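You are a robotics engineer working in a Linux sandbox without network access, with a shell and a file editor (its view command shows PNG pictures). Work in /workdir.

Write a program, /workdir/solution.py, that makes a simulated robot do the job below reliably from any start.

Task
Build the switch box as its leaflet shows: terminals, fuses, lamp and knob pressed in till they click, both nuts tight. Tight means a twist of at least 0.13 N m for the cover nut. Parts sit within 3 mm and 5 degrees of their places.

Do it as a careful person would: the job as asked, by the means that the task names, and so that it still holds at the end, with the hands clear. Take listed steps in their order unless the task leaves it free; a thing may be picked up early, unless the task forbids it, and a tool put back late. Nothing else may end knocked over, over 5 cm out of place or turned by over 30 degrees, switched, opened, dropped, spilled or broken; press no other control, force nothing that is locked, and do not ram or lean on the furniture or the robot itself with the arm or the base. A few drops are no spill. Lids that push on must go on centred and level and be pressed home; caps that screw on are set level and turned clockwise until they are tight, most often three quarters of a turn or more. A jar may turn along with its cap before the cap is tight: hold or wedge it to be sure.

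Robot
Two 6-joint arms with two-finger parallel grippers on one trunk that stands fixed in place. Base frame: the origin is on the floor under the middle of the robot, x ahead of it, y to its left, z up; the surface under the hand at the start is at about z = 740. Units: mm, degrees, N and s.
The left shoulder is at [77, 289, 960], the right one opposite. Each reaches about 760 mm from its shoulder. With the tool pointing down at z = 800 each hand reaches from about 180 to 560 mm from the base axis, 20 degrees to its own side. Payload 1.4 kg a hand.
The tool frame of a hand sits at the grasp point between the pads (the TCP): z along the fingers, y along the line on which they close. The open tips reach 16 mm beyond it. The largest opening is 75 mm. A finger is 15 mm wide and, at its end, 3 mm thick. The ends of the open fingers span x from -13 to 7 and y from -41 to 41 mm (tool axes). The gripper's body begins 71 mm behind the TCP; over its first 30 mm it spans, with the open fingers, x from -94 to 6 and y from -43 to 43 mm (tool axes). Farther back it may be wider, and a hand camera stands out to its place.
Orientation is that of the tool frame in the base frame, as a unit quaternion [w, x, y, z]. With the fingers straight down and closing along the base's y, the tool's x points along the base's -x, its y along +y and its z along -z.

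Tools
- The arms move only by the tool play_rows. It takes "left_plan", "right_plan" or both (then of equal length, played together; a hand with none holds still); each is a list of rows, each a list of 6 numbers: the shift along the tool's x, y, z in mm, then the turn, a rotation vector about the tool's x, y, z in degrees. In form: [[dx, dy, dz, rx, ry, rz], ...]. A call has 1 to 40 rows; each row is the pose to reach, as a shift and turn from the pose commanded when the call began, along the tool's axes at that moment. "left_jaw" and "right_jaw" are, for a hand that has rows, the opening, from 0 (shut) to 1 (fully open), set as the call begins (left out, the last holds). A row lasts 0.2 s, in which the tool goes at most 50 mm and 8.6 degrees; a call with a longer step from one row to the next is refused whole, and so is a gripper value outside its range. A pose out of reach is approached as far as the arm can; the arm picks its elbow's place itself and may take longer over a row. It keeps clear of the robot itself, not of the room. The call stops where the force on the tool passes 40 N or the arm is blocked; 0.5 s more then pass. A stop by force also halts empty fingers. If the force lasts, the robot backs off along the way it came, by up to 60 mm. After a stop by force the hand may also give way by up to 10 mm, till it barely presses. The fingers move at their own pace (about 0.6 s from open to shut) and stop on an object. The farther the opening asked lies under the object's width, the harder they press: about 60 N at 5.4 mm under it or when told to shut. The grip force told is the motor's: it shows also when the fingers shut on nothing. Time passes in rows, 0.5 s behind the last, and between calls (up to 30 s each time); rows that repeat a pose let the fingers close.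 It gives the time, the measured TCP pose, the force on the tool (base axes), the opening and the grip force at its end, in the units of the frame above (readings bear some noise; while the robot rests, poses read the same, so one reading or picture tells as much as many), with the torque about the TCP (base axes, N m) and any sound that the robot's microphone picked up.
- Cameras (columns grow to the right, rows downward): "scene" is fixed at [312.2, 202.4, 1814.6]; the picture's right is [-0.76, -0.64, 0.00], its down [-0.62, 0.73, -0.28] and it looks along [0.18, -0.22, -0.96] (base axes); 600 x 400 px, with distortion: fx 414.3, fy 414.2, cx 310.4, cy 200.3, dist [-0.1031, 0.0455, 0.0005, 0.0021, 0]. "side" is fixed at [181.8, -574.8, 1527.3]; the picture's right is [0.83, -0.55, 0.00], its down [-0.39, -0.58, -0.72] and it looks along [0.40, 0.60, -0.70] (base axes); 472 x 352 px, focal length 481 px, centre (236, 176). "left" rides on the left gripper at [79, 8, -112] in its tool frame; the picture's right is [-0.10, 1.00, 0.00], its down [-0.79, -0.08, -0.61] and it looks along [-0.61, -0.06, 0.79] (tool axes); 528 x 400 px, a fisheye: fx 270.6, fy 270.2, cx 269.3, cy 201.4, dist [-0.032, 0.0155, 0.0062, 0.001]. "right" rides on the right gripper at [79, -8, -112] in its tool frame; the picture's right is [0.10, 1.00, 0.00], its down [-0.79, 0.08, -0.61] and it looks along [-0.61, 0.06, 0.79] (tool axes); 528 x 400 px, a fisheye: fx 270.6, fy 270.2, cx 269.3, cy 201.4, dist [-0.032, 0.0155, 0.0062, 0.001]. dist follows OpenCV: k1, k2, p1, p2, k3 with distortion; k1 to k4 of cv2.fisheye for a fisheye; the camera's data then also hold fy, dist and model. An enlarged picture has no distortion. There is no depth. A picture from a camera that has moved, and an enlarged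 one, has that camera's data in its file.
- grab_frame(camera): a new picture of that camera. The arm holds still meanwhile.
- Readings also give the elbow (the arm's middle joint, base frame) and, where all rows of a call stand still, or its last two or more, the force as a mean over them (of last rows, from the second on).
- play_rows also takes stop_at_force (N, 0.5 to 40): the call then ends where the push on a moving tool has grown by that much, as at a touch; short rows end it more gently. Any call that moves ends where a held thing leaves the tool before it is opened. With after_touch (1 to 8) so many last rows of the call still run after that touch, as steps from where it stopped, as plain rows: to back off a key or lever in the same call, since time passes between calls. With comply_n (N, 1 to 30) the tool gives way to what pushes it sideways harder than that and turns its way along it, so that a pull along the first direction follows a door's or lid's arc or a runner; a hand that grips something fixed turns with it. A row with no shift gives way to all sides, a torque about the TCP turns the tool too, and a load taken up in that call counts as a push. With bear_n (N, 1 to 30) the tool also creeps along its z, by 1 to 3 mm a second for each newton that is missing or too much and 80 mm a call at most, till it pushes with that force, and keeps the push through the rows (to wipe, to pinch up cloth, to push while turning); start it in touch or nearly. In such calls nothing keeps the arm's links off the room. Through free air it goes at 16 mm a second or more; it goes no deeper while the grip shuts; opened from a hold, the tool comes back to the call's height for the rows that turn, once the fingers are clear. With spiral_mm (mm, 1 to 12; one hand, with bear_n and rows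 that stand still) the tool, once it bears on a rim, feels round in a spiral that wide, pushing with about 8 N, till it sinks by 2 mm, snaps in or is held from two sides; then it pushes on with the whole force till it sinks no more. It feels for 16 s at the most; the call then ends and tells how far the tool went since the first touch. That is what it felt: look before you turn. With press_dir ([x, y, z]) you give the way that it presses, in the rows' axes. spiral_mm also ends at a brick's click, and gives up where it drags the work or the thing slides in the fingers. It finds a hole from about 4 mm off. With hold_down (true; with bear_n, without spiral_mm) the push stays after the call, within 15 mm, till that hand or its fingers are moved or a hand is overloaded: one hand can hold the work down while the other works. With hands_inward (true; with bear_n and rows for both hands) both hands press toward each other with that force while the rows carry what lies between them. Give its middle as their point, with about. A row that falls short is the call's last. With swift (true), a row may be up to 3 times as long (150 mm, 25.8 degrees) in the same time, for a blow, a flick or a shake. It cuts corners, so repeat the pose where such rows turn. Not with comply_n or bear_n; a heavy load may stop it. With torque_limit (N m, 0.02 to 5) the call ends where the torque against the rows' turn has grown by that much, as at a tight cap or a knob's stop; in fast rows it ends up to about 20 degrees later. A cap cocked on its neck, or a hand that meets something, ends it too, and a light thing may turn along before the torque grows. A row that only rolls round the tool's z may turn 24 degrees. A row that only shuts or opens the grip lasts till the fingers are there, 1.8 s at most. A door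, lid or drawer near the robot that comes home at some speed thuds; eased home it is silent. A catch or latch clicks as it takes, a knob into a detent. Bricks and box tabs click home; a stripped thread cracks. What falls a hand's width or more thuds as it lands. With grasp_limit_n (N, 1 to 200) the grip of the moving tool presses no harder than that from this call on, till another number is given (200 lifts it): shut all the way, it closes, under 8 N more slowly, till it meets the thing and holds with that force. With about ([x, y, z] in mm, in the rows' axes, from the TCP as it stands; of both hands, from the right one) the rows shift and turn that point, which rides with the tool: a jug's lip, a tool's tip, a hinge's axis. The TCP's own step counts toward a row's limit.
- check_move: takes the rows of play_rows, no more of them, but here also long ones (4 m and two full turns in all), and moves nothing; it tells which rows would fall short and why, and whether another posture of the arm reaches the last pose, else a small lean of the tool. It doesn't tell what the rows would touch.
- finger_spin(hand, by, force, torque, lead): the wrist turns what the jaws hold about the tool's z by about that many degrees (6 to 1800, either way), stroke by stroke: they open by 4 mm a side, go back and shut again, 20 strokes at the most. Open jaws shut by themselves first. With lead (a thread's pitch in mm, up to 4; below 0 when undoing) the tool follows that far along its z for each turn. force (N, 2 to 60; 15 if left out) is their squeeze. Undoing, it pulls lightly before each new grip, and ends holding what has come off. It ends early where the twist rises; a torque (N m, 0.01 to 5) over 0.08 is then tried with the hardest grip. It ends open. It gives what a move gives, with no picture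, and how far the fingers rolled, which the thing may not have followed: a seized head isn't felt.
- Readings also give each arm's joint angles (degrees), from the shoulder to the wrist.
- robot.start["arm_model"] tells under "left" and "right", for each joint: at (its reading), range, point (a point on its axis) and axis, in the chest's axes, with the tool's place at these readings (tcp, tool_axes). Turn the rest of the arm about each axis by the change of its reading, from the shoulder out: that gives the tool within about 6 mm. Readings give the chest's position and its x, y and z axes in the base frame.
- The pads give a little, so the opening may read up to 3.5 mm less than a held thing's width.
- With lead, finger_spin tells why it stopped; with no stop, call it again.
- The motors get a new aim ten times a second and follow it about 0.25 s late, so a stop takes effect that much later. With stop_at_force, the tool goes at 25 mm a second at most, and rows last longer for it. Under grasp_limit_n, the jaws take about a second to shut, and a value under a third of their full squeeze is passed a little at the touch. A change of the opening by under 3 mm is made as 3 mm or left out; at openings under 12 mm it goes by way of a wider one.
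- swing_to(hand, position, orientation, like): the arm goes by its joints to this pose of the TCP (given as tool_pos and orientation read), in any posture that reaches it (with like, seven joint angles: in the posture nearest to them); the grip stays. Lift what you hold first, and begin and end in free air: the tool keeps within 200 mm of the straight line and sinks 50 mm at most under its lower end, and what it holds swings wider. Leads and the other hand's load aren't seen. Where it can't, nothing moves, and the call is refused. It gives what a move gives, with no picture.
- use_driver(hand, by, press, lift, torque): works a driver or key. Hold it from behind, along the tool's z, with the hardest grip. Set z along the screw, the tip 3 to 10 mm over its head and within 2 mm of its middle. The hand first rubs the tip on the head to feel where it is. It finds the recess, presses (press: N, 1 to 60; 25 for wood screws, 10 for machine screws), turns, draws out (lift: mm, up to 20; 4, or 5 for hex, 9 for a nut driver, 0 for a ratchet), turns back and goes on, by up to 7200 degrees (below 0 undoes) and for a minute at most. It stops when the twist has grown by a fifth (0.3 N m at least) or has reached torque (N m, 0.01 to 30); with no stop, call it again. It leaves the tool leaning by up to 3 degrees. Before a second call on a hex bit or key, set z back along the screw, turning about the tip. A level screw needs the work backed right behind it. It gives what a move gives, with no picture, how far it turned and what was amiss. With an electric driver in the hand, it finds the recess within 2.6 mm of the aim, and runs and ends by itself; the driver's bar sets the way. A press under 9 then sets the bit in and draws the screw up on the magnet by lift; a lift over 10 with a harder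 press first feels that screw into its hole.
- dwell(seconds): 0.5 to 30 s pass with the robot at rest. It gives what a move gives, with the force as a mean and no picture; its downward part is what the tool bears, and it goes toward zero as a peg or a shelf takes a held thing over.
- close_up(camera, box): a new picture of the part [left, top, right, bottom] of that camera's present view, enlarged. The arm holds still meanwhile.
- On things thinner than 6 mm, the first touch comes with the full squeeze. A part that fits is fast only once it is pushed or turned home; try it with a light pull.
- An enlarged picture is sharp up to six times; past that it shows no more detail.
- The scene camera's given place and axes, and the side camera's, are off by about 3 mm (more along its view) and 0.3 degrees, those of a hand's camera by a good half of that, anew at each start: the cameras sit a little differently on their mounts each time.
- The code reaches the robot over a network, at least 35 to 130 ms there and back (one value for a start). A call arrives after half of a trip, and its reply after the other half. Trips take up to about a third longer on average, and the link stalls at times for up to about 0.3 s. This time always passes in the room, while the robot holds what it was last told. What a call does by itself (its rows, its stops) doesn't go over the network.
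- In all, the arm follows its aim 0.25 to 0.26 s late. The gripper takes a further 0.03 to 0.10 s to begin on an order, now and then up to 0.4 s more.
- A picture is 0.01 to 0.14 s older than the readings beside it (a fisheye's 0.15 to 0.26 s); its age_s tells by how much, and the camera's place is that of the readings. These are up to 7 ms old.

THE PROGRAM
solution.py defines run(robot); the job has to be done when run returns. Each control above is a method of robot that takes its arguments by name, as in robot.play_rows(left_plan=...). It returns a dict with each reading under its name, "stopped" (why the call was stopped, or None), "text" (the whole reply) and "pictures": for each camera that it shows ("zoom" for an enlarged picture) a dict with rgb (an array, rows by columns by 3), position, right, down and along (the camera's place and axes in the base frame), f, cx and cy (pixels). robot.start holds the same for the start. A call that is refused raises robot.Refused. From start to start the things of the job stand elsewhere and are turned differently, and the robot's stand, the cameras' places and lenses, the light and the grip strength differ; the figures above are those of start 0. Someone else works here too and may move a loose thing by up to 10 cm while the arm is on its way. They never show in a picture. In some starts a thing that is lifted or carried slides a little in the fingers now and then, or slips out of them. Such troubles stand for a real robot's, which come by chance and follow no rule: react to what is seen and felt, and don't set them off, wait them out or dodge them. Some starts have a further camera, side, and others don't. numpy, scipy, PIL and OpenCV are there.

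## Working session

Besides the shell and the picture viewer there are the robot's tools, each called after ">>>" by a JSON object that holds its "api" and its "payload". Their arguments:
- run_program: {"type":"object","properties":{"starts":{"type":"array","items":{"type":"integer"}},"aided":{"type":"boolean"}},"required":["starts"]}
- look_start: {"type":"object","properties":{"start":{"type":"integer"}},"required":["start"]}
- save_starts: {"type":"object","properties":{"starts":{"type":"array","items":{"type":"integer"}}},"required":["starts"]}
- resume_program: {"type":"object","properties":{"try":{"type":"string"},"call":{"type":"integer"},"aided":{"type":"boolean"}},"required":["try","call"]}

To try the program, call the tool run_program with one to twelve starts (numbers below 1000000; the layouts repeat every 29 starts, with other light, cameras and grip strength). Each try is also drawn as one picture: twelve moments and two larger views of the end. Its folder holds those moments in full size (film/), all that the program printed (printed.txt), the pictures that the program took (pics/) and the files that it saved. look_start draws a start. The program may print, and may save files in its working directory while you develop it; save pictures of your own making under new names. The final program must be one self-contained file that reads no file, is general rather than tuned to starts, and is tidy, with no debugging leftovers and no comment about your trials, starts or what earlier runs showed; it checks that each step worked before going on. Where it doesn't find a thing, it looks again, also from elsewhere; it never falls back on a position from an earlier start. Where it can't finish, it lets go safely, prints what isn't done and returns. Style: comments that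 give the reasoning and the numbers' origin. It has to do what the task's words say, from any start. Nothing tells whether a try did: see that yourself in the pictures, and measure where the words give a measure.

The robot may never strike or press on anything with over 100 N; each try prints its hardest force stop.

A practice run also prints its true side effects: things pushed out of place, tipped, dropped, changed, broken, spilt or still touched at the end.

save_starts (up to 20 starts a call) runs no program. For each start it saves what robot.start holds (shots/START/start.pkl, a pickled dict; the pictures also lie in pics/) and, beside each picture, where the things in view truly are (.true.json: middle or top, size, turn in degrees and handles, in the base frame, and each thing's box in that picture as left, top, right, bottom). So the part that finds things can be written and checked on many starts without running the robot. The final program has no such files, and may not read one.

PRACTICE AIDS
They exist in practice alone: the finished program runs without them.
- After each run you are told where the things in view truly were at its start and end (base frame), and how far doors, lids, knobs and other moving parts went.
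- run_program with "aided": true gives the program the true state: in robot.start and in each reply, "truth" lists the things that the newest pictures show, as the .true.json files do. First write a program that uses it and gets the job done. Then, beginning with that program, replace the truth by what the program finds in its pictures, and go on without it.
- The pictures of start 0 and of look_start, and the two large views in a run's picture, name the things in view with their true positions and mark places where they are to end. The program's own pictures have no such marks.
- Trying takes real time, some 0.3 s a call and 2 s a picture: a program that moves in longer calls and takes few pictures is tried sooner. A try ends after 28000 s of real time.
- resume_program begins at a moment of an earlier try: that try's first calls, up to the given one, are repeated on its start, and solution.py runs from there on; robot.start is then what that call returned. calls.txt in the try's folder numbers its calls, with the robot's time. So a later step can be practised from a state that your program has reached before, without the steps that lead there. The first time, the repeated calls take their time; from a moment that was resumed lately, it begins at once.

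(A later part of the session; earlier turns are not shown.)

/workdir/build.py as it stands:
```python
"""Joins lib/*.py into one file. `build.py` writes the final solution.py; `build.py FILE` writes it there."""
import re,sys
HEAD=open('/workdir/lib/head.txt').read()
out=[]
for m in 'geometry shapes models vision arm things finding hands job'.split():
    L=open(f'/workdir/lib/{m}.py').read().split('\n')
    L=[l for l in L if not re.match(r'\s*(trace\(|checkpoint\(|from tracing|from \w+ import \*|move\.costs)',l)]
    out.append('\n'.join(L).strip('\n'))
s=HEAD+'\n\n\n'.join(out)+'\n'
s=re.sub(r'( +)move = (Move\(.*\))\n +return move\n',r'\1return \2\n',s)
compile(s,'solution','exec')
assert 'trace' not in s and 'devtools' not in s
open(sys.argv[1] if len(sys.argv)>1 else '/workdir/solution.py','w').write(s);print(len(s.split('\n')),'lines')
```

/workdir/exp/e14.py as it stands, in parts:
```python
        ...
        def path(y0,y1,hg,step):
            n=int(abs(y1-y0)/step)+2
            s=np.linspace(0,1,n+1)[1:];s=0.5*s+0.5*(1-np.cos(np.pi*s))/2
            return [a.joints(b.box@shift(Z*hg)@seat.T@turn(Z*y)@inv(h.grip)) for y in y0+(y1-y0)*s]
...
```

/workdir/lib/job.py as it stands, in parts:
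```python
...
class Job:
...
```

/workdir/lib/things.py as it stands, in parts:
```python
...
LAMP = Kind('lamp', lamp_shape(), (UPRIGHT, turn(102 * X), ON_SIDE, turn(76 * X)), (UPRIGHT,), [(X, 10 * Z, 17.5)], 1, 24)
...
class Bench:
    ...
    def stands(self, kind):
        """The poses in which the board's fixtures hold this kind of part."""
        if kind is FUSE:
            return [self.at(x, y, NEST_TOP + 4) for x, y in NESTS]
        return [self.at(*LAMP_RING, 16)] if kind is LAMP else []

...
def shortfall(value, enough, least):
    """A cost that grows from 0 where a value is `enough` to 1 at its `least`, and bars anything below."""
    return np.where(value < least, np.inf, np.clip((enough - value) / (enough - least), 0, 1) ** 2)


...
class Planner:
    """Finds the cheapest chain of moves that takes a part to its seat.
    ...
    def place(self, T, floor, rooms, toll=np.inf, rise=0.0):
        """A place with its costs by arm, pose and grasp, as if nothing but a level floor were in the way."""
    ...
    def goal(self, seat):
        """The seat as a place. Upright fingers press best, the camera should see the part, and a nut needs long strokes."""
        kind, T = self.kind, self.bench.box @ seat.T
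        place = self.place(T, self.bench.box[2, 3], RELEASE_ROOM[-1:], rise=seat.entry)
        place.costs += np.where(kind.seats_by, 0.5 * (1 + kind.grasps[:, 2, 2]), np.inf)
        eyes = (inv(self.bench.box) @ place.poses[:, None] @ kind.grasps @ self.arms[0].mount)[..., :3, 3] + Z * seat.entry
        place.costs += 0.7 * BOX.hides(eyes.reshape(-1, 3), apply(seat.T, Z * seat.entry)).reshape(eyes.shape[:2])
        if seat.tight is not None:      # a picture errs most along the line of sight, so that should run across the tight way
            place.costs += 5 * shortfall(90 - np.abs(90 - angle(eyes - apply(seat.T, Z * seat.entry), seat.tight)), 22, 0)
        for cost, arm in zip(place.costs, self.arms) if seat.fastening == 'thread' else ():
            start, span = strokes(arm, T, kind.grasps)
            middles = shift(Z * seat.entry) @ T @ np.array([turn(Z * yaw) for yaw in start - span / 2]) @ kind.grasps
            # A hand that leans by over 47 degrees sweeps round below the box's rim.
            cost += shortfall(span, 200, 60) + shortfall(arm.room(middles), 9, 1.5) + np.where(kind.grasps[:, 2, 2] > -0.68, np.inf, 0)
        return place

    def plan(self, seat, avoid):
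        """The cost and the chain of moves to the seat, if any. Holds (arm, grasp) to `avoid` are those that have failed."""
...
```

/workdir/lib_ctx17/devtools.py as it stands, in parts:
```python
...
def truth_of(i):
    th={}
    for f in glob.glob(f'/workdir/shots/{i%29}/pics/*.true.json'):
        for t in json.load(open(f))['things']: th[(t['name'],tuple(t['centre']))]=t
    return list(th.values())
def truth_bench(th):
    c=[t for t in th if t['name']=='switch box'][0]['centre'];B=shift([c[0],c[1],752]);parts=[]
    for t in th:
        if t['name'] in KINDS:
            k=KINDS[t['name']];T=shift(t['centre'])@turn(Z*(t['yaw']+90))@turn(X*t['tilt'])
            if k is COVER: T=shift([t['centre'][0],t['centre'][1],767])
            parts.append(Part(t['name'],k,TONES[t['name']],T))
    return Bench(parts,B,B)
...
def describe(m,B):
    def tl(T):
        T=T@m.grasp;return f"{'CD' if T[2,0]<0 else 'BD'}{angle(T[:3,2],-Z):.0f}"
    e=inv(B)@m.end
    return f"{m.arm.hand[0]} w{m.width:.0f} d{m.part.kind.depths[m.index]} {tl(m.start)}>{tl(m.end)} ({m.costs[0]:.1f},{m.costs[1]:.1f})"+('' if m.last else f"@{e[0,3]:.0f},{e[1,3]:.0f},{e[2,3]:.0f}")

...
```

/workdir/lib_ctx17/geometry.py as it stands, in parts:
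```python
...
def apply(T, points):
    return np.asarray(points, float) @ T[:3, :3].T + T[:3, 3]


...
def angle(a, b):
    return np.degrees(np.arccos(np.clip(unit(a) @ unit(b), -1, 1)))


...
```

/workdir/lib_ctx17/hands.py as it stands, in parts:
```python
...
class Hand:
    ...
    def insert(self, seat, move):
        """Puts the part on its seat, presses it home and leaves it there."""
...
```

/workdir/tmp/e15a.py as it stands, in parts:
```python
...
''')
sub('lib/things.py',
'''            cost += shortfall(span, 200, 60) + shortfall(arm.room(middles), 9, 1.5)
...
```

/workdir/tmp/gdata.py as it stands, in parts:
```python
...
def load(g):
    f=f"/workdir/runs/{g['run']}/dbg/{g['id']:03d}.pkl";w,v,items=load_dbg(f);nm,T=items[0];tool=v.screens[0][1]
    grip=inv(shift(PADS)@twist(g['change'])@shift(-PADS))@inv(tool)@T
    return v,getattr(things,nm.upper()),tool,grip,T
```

```bash
cd /workdir && rm -rf lib_ctx18 && cp -r lib lib_ctx18 && python3 - <<'E'
p='lib/things.py';s=open(p).read()
old="""        if seat.tight is not None:      # a picture errs most along the line of sight, so that should run across the tight way
            place.costs += 5 * shortfall(90 - np.abs(90 - angle(eyes - apply(seat.T, Z * seat.entry), seat.tight)), 22, 0)
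"""
new="""        sights = eyes - apply(seat.T, Z * seat.entry)
        if seat.tight is not None:      # a picture errs most along the line of sight, so that should run across the tight way
            place.costs += 5 * shortfall(90 - np.abs(90 - angle(sights, seat.tight)), 22, 0)
        if kind is LAMP:                # from straight above, its bezel hides its stem and the hole
            place.costs += shortfall(angle(sights, Z), 25, 0)
"""
assert old in s
open(p,'w').write(s.replace(old,new))
E
cat > tmp/p5.py <<'E'
"""Lamp plans on the stored benches, with everything else seated."""
import sys,time;sys.path.insert(0,'/workdir/'+sys.argv[1])
from devtools import *
from job import *
B=pickle.load(open('/workdir/tmp/benches.pkl','rb'))
class R(FakeRobot): Refused=KeyError
out=[]
for i in range(29):
    j=Job(R(i));b=j.bench
    tb=truth_bench(truth_of(i));b.board=b.box=tb.box
    for p,seat in j.steps[:-1]: p.T=b.box@seat.T;p.seated=True
    p,seat=j.steps[-1];p.T=b.stands(LAMP)[0]
    c,pl=Planner(b,list(j.hands),p).plan(seat,[])
    c2,pl2=Planner(b,list(j.hands),p).plan(seat,[(pl[0].arm,pl[0].index)])
    print(i,f'{c:.2f}',[describe(m,b.box) for m in pl],f'{c2:.2f}',[describe(m,b.box) for m in pl2])
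E
python3 tmp/p5.py lib_ctx18 > tmp/a.txt & python3 tmp/p5.py lib > tmp/b.txt; wait; paste tmp/a.txt tmp/b.txt | sed "s/r w18 //g; s/'//g"
```

```text
0 1.18 [d4.0 CD20>CD20 (0.0,0.1)] 1.18 [d4.0 BD20>BD20 (0.0,0.1)]	0 1.18 [d4.0 CD20>CD20 (0.0,0.1)] 1.30 [d1.5 CD35>CD35 (0.0,0.1)]
1 1.09 [d4.0 BD10>BD10 (0.0,0.0)] 1.11 [d4.0 CD15>CD15 (0.0,0.0)]	1 1.09 [d4.0 BD5>BD5 (0.0,0.0)] 1.11 [d4.0 CD15>CD15 (0.0,0.0)]
2 1.08 [d4.0 BD0>BD0 (0.0,0.0)] 1.10 [d4.0 BD15>BD15 (0.0,0.0)]	2 1.08 [d4.0 BD0>BD0 (0.0,0.0)] 1.11 [d4.0 CD15>CD15 (0.0,0.0)]
3 1.08 [d4.0 BD0>BD0 (0.0,0.0)] 1.10 [d4.0 BD15>BD15 (0.0,0.0)]	3 1.08 [d4.0 BD0>BD0 (0.0,0.0)] 1.11 [d4.0 CD15>CD15 (0.0,0.0)]
4 1.18 [d4.0 CD20>CD20 (0.0,0.1)] 1.18 [d4.0 BD20>BD20 (0.0,0.1)]	4 1.18 [d4.0 CD20>CD20 (0.0,0.1)] 1.30 [d1.5 CD35>CD35 (0.0,0.1)]
5 1.08 [d4.0 BD0>BD0 (0.0,0.0)] 1.10 [d4.0 BD15>BD15 (0.0,0.0)]	5 1.08 [d4.0 BD0>BD0 (0.0,0.0)] 1.11 [d4.0 CD15>CD15 (0.0,0.0)]
6 1.27 [d1.5 CD30>CD30 (0.0,0.1)] 1.40 [d1.5 CD45>CD45 (0.0,0.2)]	6 1.27 [d1.5 CD30>CD30 (0.0,0.1)] 1.40 [d1.5 CD45>CD45 (0.0,0.2)]
7 1.08 [d4.0 BD0>BD0 (0.0,0.0)] 1.10 [d4.0 BD15>BD15 (0.0,0.0)]	7 1.08 [d4.0 BD0>BD0 (0.0,0.0)] 1.11 [d4.0 CD15>CD15 (0.0,0.0)]
8 1.09 [d4.0 BD10>BD10 (0.0,0.0)] 1.11 [d4.0 CD15>CD15 (0.0,0.0)]	8 1.09 [d4.0 BD5>BD5 (0.0,0.0)] 1.11 [d4.0 CD15>CD15 (0.0,0.0)]
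9 1.08 [d4.0 BD0>BD0 (0.0,0.0)] 1.10 [d4.0 BD15>BD15 (0.0,0.0)]	9 1.08 [d4.0 BD0>BD0 (0.0,0.0)] 1.11 [d4.0 CD15>CD15 (0.0,0.0)]
10 1.27 [d1.5 CD30>CD30 (0.0,0.1)] 1.40 [d1.5 CD45>CD45 (0.0,0.2)]	10 1.27 [d1.5 CD30>CD30 (0.0,0.1)] 1.40 [d1.5 CD45>CD45 (0.0,0.2)]
11 1.27 [d1.5 CD30>CD30 (0.0,0.1)] 1.40 [d1.5 CD45>CD45 (0.0,0.2)]	11 1.27 [d1.5 CD30>CD30 (0.0,0.1)] 1.40 [d1.5 CD45>CD45 (0.0,0.2)]
12 1.08 [d4.0 BD0>BD0 (0.0,0.0)] 1.10 [d4.0 BD15>BD15 (0.0,0.0)]	12 1.08 [d4.0 BD0>BD0 (0.0,0.0)] 1.11 [d4.0 CD15>CD15 (0.0,0.0)]
13 1.18 [d4.0 CD20>CD20 (0.0,0.1)] 1.18 [d4.0 BD20>BD20 (0.0,0.1)]	13 1.18 [d4.0 CD20>CD20 (0.0,0.1)] 1.30 [d1.5 CD35>CD35 (0.0,0.1)]
14 1.27 [d1.5 CD30>CD30 (0.0,0.1)] 1.40 [d1.5 CD45>CD45 (0.0,0.2)]	14 1.27 [d1.5 CD30>CD30 (0.0,0.1)] 1.40 [d1.5 CD45>CD45 (0.0,0.2)]
15 1.09 [d4.0 BD10>BD10 (0.0,0.0)] 1.11 [d4.0 CD15>CD15 (0.0,0.0)]	15 1.09 [d4.0 BD5>BD5 (0.0,0.0)] 1.11 [d4.0 CD15>CD15 (0.0,0.0)]
16 1.27 [d1.5 CD30>CD30 (0.0,0.1)] 1.40 [d1.5 CD45>CD45 (0.0,0.2)]	16 1.27 [d1.5 CD30>CD30 (0.0,0.1)] 1.40 [d1.5 CD45>CD45 (0.0,0.2)]
17 1.09 [d4.0 BD10>BD10 (0.0,0.0)] 1.11 [d4.0 CD15>CD15 (0.0,0.0)]	17 1.09 [d4.0 BD5>BD5 (0.0,0.0)] 1.11 [d4.0 CD15>CD15 (0.0,0.0)]
18 1.27 [d1.5 CD30>CD30 (0.0,0.1)] 1.40 [d1.5 CD45>CD45 (0.0,0.2)]	18 1.27 [d1.5 CD30>CD30 (0.0,0.1)] 1.40 [d1.5 CD45>CD45 (0.0,0.2)]
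19 1.18 [d4.0 CD20>CD20 (0.0,0.1)] 1.18 [d4.0 BD20>BD20 (0.0,0.1)]	19 1.18 [d4.0 CD20>CD20 (0.0,0.1)] 1.30 [d1.5 CD35>CD35 (0.0,0.1)]
20 1.09 [d4.0 BD10>BD10 (0.0,0.0)] 1.11 [d4.0 CD15>CD15 (0.0,0.0)]	20 1.09 [d4.0 BD5>BD5 (0.0,0.0)] 1.11 [d4.0 CD15>CD15 (0.0,0.0)]
21 1.18 [d4.0 CD20>CD20 (0.0,0.1)] 1.18 [d4.0 BD20>BD20 (0.0,0.1)]	21 1.18 [d4.0 CD20>CD20 (0.0,0.1)] 1.30 [d1.5 CD35>CD35 (0.0,0.1)]
22 1.27 [d1.5 CD30>CD30 (0.0,0.1)] 1.40 [d1.5 CD45>CD45 (0.0,0.2)]	22 1.27 [d1.5 CD30>CD30 (0.0,0.1)] 1.40 [d1.5 CD45>CD45 (0.0,0.2)]
23 1.27 [d1.5 CD30>CD30 (0.0,0.1)] 1.40 [d1.5 CD45>CD45 (0.0,0.2)]	23 1.27 [d1.5 CD30>CD30 (0.0,0.1)] 1.40 [d1.5 CD45>CD45 (0.0,0.2)]
24 1.08 [d4.0 BD0>BD0 (0.0,0.0)] 1.10 [d4.0 BD15>BD15 (0.0,0.0)]	24 1.08 [d4.0 BD0>BD0 (0.0,0.0)] 1.11 [d4.0 CD15>CD15 (0.0,0.0)]
25 1.08 [d4.0 BD0>BD0 (0.0,0.0)] 1.10 [d4.0 BD15>BD15 (0.0,0.0)]	25 1.08 [d4.0 BD0>BD0 (0.0,0.0)] 1.11 [d4.0 CD15>CD15 (0.0,0.0)]
26 1.27 [d1.5 CD30>CD30 (0.0,0.1)] 1.40 [d1.5 CD45>CD45 (0.0,0.2)]	26 1.27 [d1.5 CD30>CD30 (0.0,0.1)] 1.40 [d1.5 CD45>CD45 (0.0,0.2)]
27 1.18 [d4.0 CD20>CD20 (0.0,0.1)] 1.18 [d4.0 BD20>BD20 (0.0,0.1)]	27 1.18 [d4.0 CD20>CD20 (0.0,0.1)] 1.30 [d1.5 CD35>CD35 (0.0,0.1)]
28 1.09 [d4.0 BD10>BD10 (0.0,0.0)] 1.11 [d4.0 CD15>CD15 (0.0,0.0)]	28 1.09 [d4.0 BD5>BD5 (0.0,0.0)] 1.11 [d4.0 CD15>CD15 (0.0,0.0)]
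```

```bash
cd /workdir && python3 build.py && cp solution.py good/v5.py && diff good/v4.py good/v5.py; cat lib/head.txt
```

```text
2434 lines
472a473
>     s.paint('dark')
1092c1093,1094
< LAMP = Kind('lamp', lamp_shape(), (UPRIGHT, ON_SIDE), (UPRIGHT,), [(X, 10 * Z, 17.5)], 1, 24)
---
> # A fallen lamp lies on its bezel, and tips onto its dome or its stem.
> LAMP = Kind('lamp', lamp_shape(), (UPRIGHT, turn(102 * X), ON_SIDE, turn(76 * X)), (UPRIGHT,), [(X, 10 * Z, 17.5)], 1, 24)
1317a1320
>         sights = eyes - apply(seat.T, Z * seat.entry)
1319c1322,1324
<             place.costs += 5 * shortfall(90 - np.abs(90 - angle(eyes - apply(seat.T, Z * seat.entry), seat.tight)), 22, 0)
---
>             place.costs += 5 * shortfall(90 - np.abs(90 - angle(sights, seat.tight)), 22, 0)
>         if kind is LAMP:                # from straight above, its bezel hides its stem and the hole
>             place.costs += shortfall(angle(sights, Z), 25, 0)
1628c1633,1634
<         size = (np.divide(blob[2:4], scale) + 2 * radius).astype(int)
---
>         # A part's middle is within its blob, except that only one end of the lamp is red.
>         size = (np.divide(blob[2:4], scale) + 2 * radius + 20 * (part.kind is LAMP)).astype(int)
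"""Builds the switch box as its leaflet shows, with two soft arms and their cameras.

The parts are found by their colours and edges in the scene camera's picture. The readings of the arms are
some millimetres and degrees off, so each hand learns where it truly is from pictures of the box. A planner
picks the hand and grasp for each part, and lays the part down to take it anew where one grasp won't do.
Each part is lined up by sight, pressed or screwed home, and looked at before the next one is fetched.
"""
```

```bash
cd /workdir && cat lib/finding.py
```

```text
from things import *

# ----------------------------------------------------------------------------------------------------
# Finding the things
# ----------------------------------------------------------------------------------------------------

# Colours are taken as logarithms against the board's, which takes out the light. Hues: red and blue over green.
# A shaded face is lit by the wood round it, so each hue is taken as the way from two thirds of it to the whole.
HUES = {'wood': (0, 0), 'plain': (-0.19, 0.18), 'blue': (-0.54, 0.61), 'green': (-0.73, -0.34),
        'brass': (-0.02, -0.45), 'gleam': (-0.14, -0.14), 'red': (1.08, -0.07)}
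TABLE_COLOUR = np.array([0.25, 0.27, 0.18])
# Plain things differ in their level of green: black is -0.3 (0.1 where it gleams), a grey terminal 0.4, a fuse 0.77.
BLACK_BELOW, DARK_BELOW, PALE_ABOVE, FUSE_ABOVE = -0.55, 0.22, -0.15, 0.58
GLEAM_ABOVE = 0.52      # brass that mirrors a lamp has nearly the table's hue, but is lighter


def outlines(view, shape, T, tone=None):
    """The outlines of a shape's solids in a view; with a tone, of those that have it (pale, if not painted)."""
    return [cv2.convexHull(view.project(apply(T, hull)).astype(np.float32))[:, 0]
            for k, hull in enumerate(shape.hulls) if tone in (None, shape.tones.get(k, 'pale'))]


def fill(image, polygons, value, rim=0):
    for polygon in polygons:
        polygon = np.int32(np.clip(polygon, -1e4, 1e4) * 16)
        cv2.fillConvexPoly(image, polygon, value, shift=4)
        if rim:
            cv2.polylines(image, [polygon], True, value, 2 * rim, shift=4)
    return image


def on_level(view, uv, z):
    """The point at the height z that shows at a pixel."""
    ray = view.rays(uv)[0]
    return view.T[:3, 3] + ray * (z - view.T[2, 3]) / min(ray[2], -0.01)


def along_sight(view, T, z):
    """T, shifted along the line of sight till its origin is at the height z."""
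    return frame(T[:3, :3], on_level(view, view.project(T[:3, 3]), z))


def level_spread(T, aside, up, tilt, yaw):
    """The covariance of the pose T from its deviations in the room's axes."""
    return spread_in(frame(T[:3, :3].T), (aside, aside, up, tilt, tilt, yaw))


def level_fit(view, shape, T, rise=0.05):
    """The fit of a large thing that stands level within about 10 mm of T."""
    return Fit([view], shape, T, (8, 8, rise, 0.02, 0.02, 3), (12, 8, 6, 4, 2.5, 1.5, 1.2))


def locate(view, shape, T, reach, rise=0.05):
    """The best fit of a large thing that stands level, within `reach` mm of T and turned any way."""
    pixels, best = reach * view.f / norm(T[:3, 3] - view.T[:3, 3]), None
    for yaw in sorted(range(-87, 91, 3), key=abs):
        for S in search(view, shape, T @ turn(Z * yaw), pixels, count=2):
            fit = level_fit(view, shape, along_sight(view, frame(T[:3, :3] @ rot(Z * yaw), S[:3, 3]), T[2, 3]), rise)
            best = fit if best is None or fit.found * fit.count > best.found * best.count else best
        if best.found > 0.6:
            break
    return best


class Finder:
    """Finds loose parts in one view: by colour, then by outline in every way that they may lie, then by edges."""

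    def __init__(self, view, bench, parts):
        self.view, self.bench, self.parts, self.sightings = view, bench, list(parts), {}
        view.screens += [(BOX, bench.box, 0.5), (FIXTURES, bench.board, -1.0)]
        view.shading = True         # it shifts with the light, so it spoils a measure, but it tells which way up a part is
        log = np.log(cv2.GaussianBlur(view.rgb.astype(np.float32), (0, 0), 1.2) + 10)
        uv = view.grid(30)
        ground = np.array([on_level(view, p, bench.board[2, 3]) for p in uv])
        off_board = (np.abs(apply(inv(bench.board), ground)[:, :2]) > BOARD_HALF).any(axis=1)
        wood = log[uv[:, 1].astype(int), uv[:, 0].astype(int)] - np.outer(off_board, TABLE_COLOUR)
        log -= np.median(wood[view.unscreened(ground) | (np.arange(len(uv)) == 0)], axis=0).astype(np.float32)
        self.level = log[..., 1]
        far = np.array([np.minimum(*((log[..., 0] - self.level - share * red) ** 2
                                     + (log[..., 2] - self.level - share * blue) ** 2 for share in (0.67, 1)))
                        for red, blue in HUES.values()])
        like = np.exp((far.min(axis=0) - far) / 0.008)
        like = dict(zip(HUES, like / like.sum(axis=0)))
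        # The board's sheen is half plain, so the less plain a pixel is, the darker it has to be to count as dark.
        plain = np.minimum((log[..., 2] - log[..., 0]) / np.ptp(HUES['plain']), 1)
        like['dark'] = np.maximum(like['plain'] * (self.level < DARK_BELOW - 0.8 * (1 - plain)), self.level < BLACK_BELOW)
        like['pale'] = like['plain'] * np.clip(0.5 + 2 * (self.level - PALE_ABOVE), 0.3, 1)
        like['brass'] += like.pop('gleam') * (self.level > GLEAM_ABOVE)
        # A pixel votes for a tone (1) or against it (-1); where a known thing has that tone, it says nothing.
        self.votes = {tone: (2 * share - 1) * view.rgb.any(axis=2) for tone, share in like.items()}
        for shape, T, _ in view.screens:
            if shape is not FIXTURES:
                self.strike_out(shape, T)
        for part in bench.parts:
            if part.T is not None and part not in parts:
                self.strike_out(part.kind.shape, part.T)

    def strike_out(self, shape, T):
        """Small parts may still be found on the box and the cover, where those have another tone."""
        if (apply(inv(self.view.T) @ T, shape.corners)[:, 2] > 1).any():
            for tone, votes in self.votes.items():
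                fill(votes, outlines(self.view, shape, T, tone if shape in (BOX, COVER.shape) else None), 0, rim=3)

    def find(self, ghosts=()):
        """Gives the parts their poses, the surest first."""
        while self.parts:
            blobs = {tone: self.blobs(tone) for tone in {part.tone for part in self.parts}}
            options = [(*self.sighting(part, blob), part) for part in self.parts for blob in blobs[part.tone]]
            options = [(worth, score, T, part) for worth, score, T, part in options
                       if score > 0.45 and self.likely(part, T[:3, 3], ghosts)]
            if not options:
                break
            worth, score, T, part = max(options, key=lambda option: 0.5 * option[0] + option[1])
            trace('found', part.name, worth, score, np.r_[T[:3, 3], T[2, :3]], np.sort([o[1] for o in options if o[3] is part])[-3:])
            part.T = T
            self.strike_out(part.kind.shape, T)
            self.parts.remove(part)

    def likely(self, part, spot, ghosts):
        """A part lies neither where another does, nor where its kind has proved a ghost, nor behind the board."""
        return (self.bench.vacant(spot) and all(norm(spot - place) > 9 for kind, place in ghosts if kind is part.kind)
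                and apply(inv(self.bench.board), spot)[0] < BOARD_HALF[0] + 35)

    def blobs(self, tone):
        """Boxes round the patches of a tone: left, top, width, height and their area."""
        mask = cv2.morphologyEx(np.uint8(self.votes[tone] > 0.2), cv2.MORPH_OPEN, np.ones((7, 7)))
        return [tuple(blob) for blob in cv2.connectedComponentsWithStats(mask)[2][1:] if blob[4] > 150]

    def sighting(self, part, blob):
        """The pose in which the part explains a blob best: how much speaks for it, how well (0 to 1) it fits, the pose."""
        key = part.kind, part.tone, blob
        if key not in self.sightings:
            self.sightings[key] = max(self.candidates(part, blob), key=lambda option: option[0], default=(0, 0, None))
        return self.sightings[key]

    def ways(self, part, spot):
        """Groups of like poses that a part may have at a spot, with a toll for an unlikely lie, and if they lean."""
        kind, board = part.kind, self.bench.board
        local, in_box = apply(inv(board), spot), (np.abs(apply(inv(self.bench.box), spot)[:2]) < BOX.high[:2]).all()
        # A part may lean on the board's edge, or any way on the fittings in the box.
        slopes = [(k, np.sign(local[k]) * degrees) for k in (0, 1) for degrees in (17, 33) if abs(abs(local[k]) - BOARD_HALF[k] - 5) < 22]
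        slopes += [(k, degrees) for k in (0, 1) for degrees in (-25, 25) if in_box]
        leans = [np.eye(4)] + [turn(np.cross(Z, board[:3, k]) * degrees) for k, degrees in slopes]
        for (k, lie), lean in itertools.product(enumerate(kind.lies), leans):
            yaws = np.arange(0, 360 // (len(kind.twins) if abs(lie[2, 2]) > 0.9 else 1), 15)
            for some in np.split(yaws, 4 if len(yaws) == 24 else 1):
                yield 0.02 * k, lean is not leans[0], [shift(spot) @ lean @ turn(Z * yaw) @ lie for yaw in some]
        for T in self.bench.stands(kind):
            if norm((T[:3, 3] - spot)[:2] / [2, 1]) < 15:
                yield -0.15, False, [T @ turn(Z * yaw) for yaw in (-8, 0, 8)]

    def rested(self, part, T):
        """T, shifted along the line of sight till the part rests on what is under it. A slight tilt is dropped."""
        up = part.kind.up(T)
        level = angle(up, Z) < 6
        if level:
            T = frame(rot(np.degrees(np.cross(up, Z))) @ T[:3, :3], T[:3, 3])
        for _ in range(3):
            skin = apply(T, part.kind.shape.skin)
            floor = self.bench.floor(T[None, :3, 3] if level else skin, part)
            # A level part whose middle is this near the board can't be beside it.
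            if level and (np.abs(apply(inv(self.bench.board), T[:3, 3])[:2]) < BOARD_HALF + 4).all():
                floor = np.maximum(floor, self.bench.board[2, 3])
            T = along_sight(self.view, T, T[2, 3] + np.percentile(floor - skin[:, 2], 100 if level else 97))
        return T

    def unpropped(self, part, T):
        """Whether a part is tilted without bearing on two levels. It may still lean on a neighbour, but seldom does."""
        skin = apply(T, part.kind.shape.skin)
        floor = self.bench.floor(skin, part)
        return angle(part.kind.up(T), Z) > 3 and np.ptp(floor[skin[:, 2] - floor < (skin[:, 2] - floor).min() + 4.5]) < 5

    def candidates(self, part, blob):
        view, shape = self.view, part.kind.shape
        middle, z = np.add(blob[:2], np.divide(blob[2:4], 2)), self.bench.board[2, 3]
        z = self.bench.floor(on_level(view, middle, z + 10)[None], part)[0]
        spot = on_level(view, middle, z + 10) - 10 * Z
        scale = view.f / max(apply(inv(view.T), spot)[2], 1)       # pixels a mm; the outlines are matched at one a mm
        area = blob[4] / scale ** 2
        if not 60 < area < 3500:
            return
        radius = int(1.3 * part.kind.radius) + 4
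        # A part's middle is within its blob, except that only one end of the lamp is red.
        size = (np.divide(blob[2:4], scale) + 2 * radius + 20 * (part.kind is LAMP)).astype(int)
        corner = middle - size * scale / 2

        def cut(image):
            warp = np.c_[np.eye(2) * scale, corner]
            return cv2.warpAffine(cv2.blur(image, (round(scale),) * 2), warp, size.tolist(), flags=cv2.WARP_INVERSE_MAP | 1)

        def outline(T, origin, extent):
            return fill(np.zeros(extent[::-1], np.float32), [(p - origin) / scale for p in outlines(view, shape, T)], 1)

        def match(T):
            template = outline(T, view.project(T[:3, 3]) - radius * scale, (2 * radius,) * 2)
            _, gain, _, at = cv2.minMaxLoc(cv2.matchTemplate(votes, template, cv2.TM_CCORR))
            return gain, frame(T[:3, :3], on_level(view, corner + np.add(at, radius) * scale, T[2, 3]))
        votes = np.max([cut(self.votes[tone]) for tone in {part.tone, *shape.tones.values()}], axis=0)
        matches = [(*max(map(match, poses), key=lambda m: m[0]), toll, leans) for toll, leans, poses in self.ways(part, spot)]
        matches.sort(key=lambda m: -m[0] * (1 - 2 * m[2]))
        matches = matches[:20] + [(gain, T, toll, True) for gain, T, toll, leans in matches[:2] if toll >= 0 and not leans]
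        blurs = np.array([2, 1.3, 0.8, 0.6]) * scale ** 0.8 + 0.4
        for gain, T, toll, leans in matches:
            if gain > max(0.7 * matches[0][0], 0.4 * min(area, 400)):
                tilt = 9 if leans else 0.1
                T = self.rested(part, Fit([view], shape, T, level_spread(T, 3, 0.5, tilt, 10), blurs).T)
                fit = Fit([view], shape, T, level_spread(T, 1, 0.1, 0.1, 3), blurs[-2:])
                inside = outline(fit.T, corner, size) > 0
                filled = votes[inside].sum() / max(inside.sum(), min(area, 1.3 * inside.sum()), 1)
                score = fit.found * (0.5 + 0.5 * filled) + 0.15 * filled
                if part.tone == 'pale' and inside.any():
                    light = np.percentile(cut(self.level)[inside], 70)
                    score -= np.clip((FUSE_ABOVE - light) * (1 if part.kind is FUSE else -1), 0, 0.15)
                worth = fit.evidence(view, 1.6 * scale) / (4 * part.kind.radius) + 0.5 * filled - toll
                worth -= 0.15 * self.unpropped(part, fit.T)
                trace('  cand', part.name, fit.T[:3, 3], fit.T[2, :3], gain, toll, self.unpropped(part, fit.T), fit.found, filled, score, worth)
                yield worth, score, fit.T
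```

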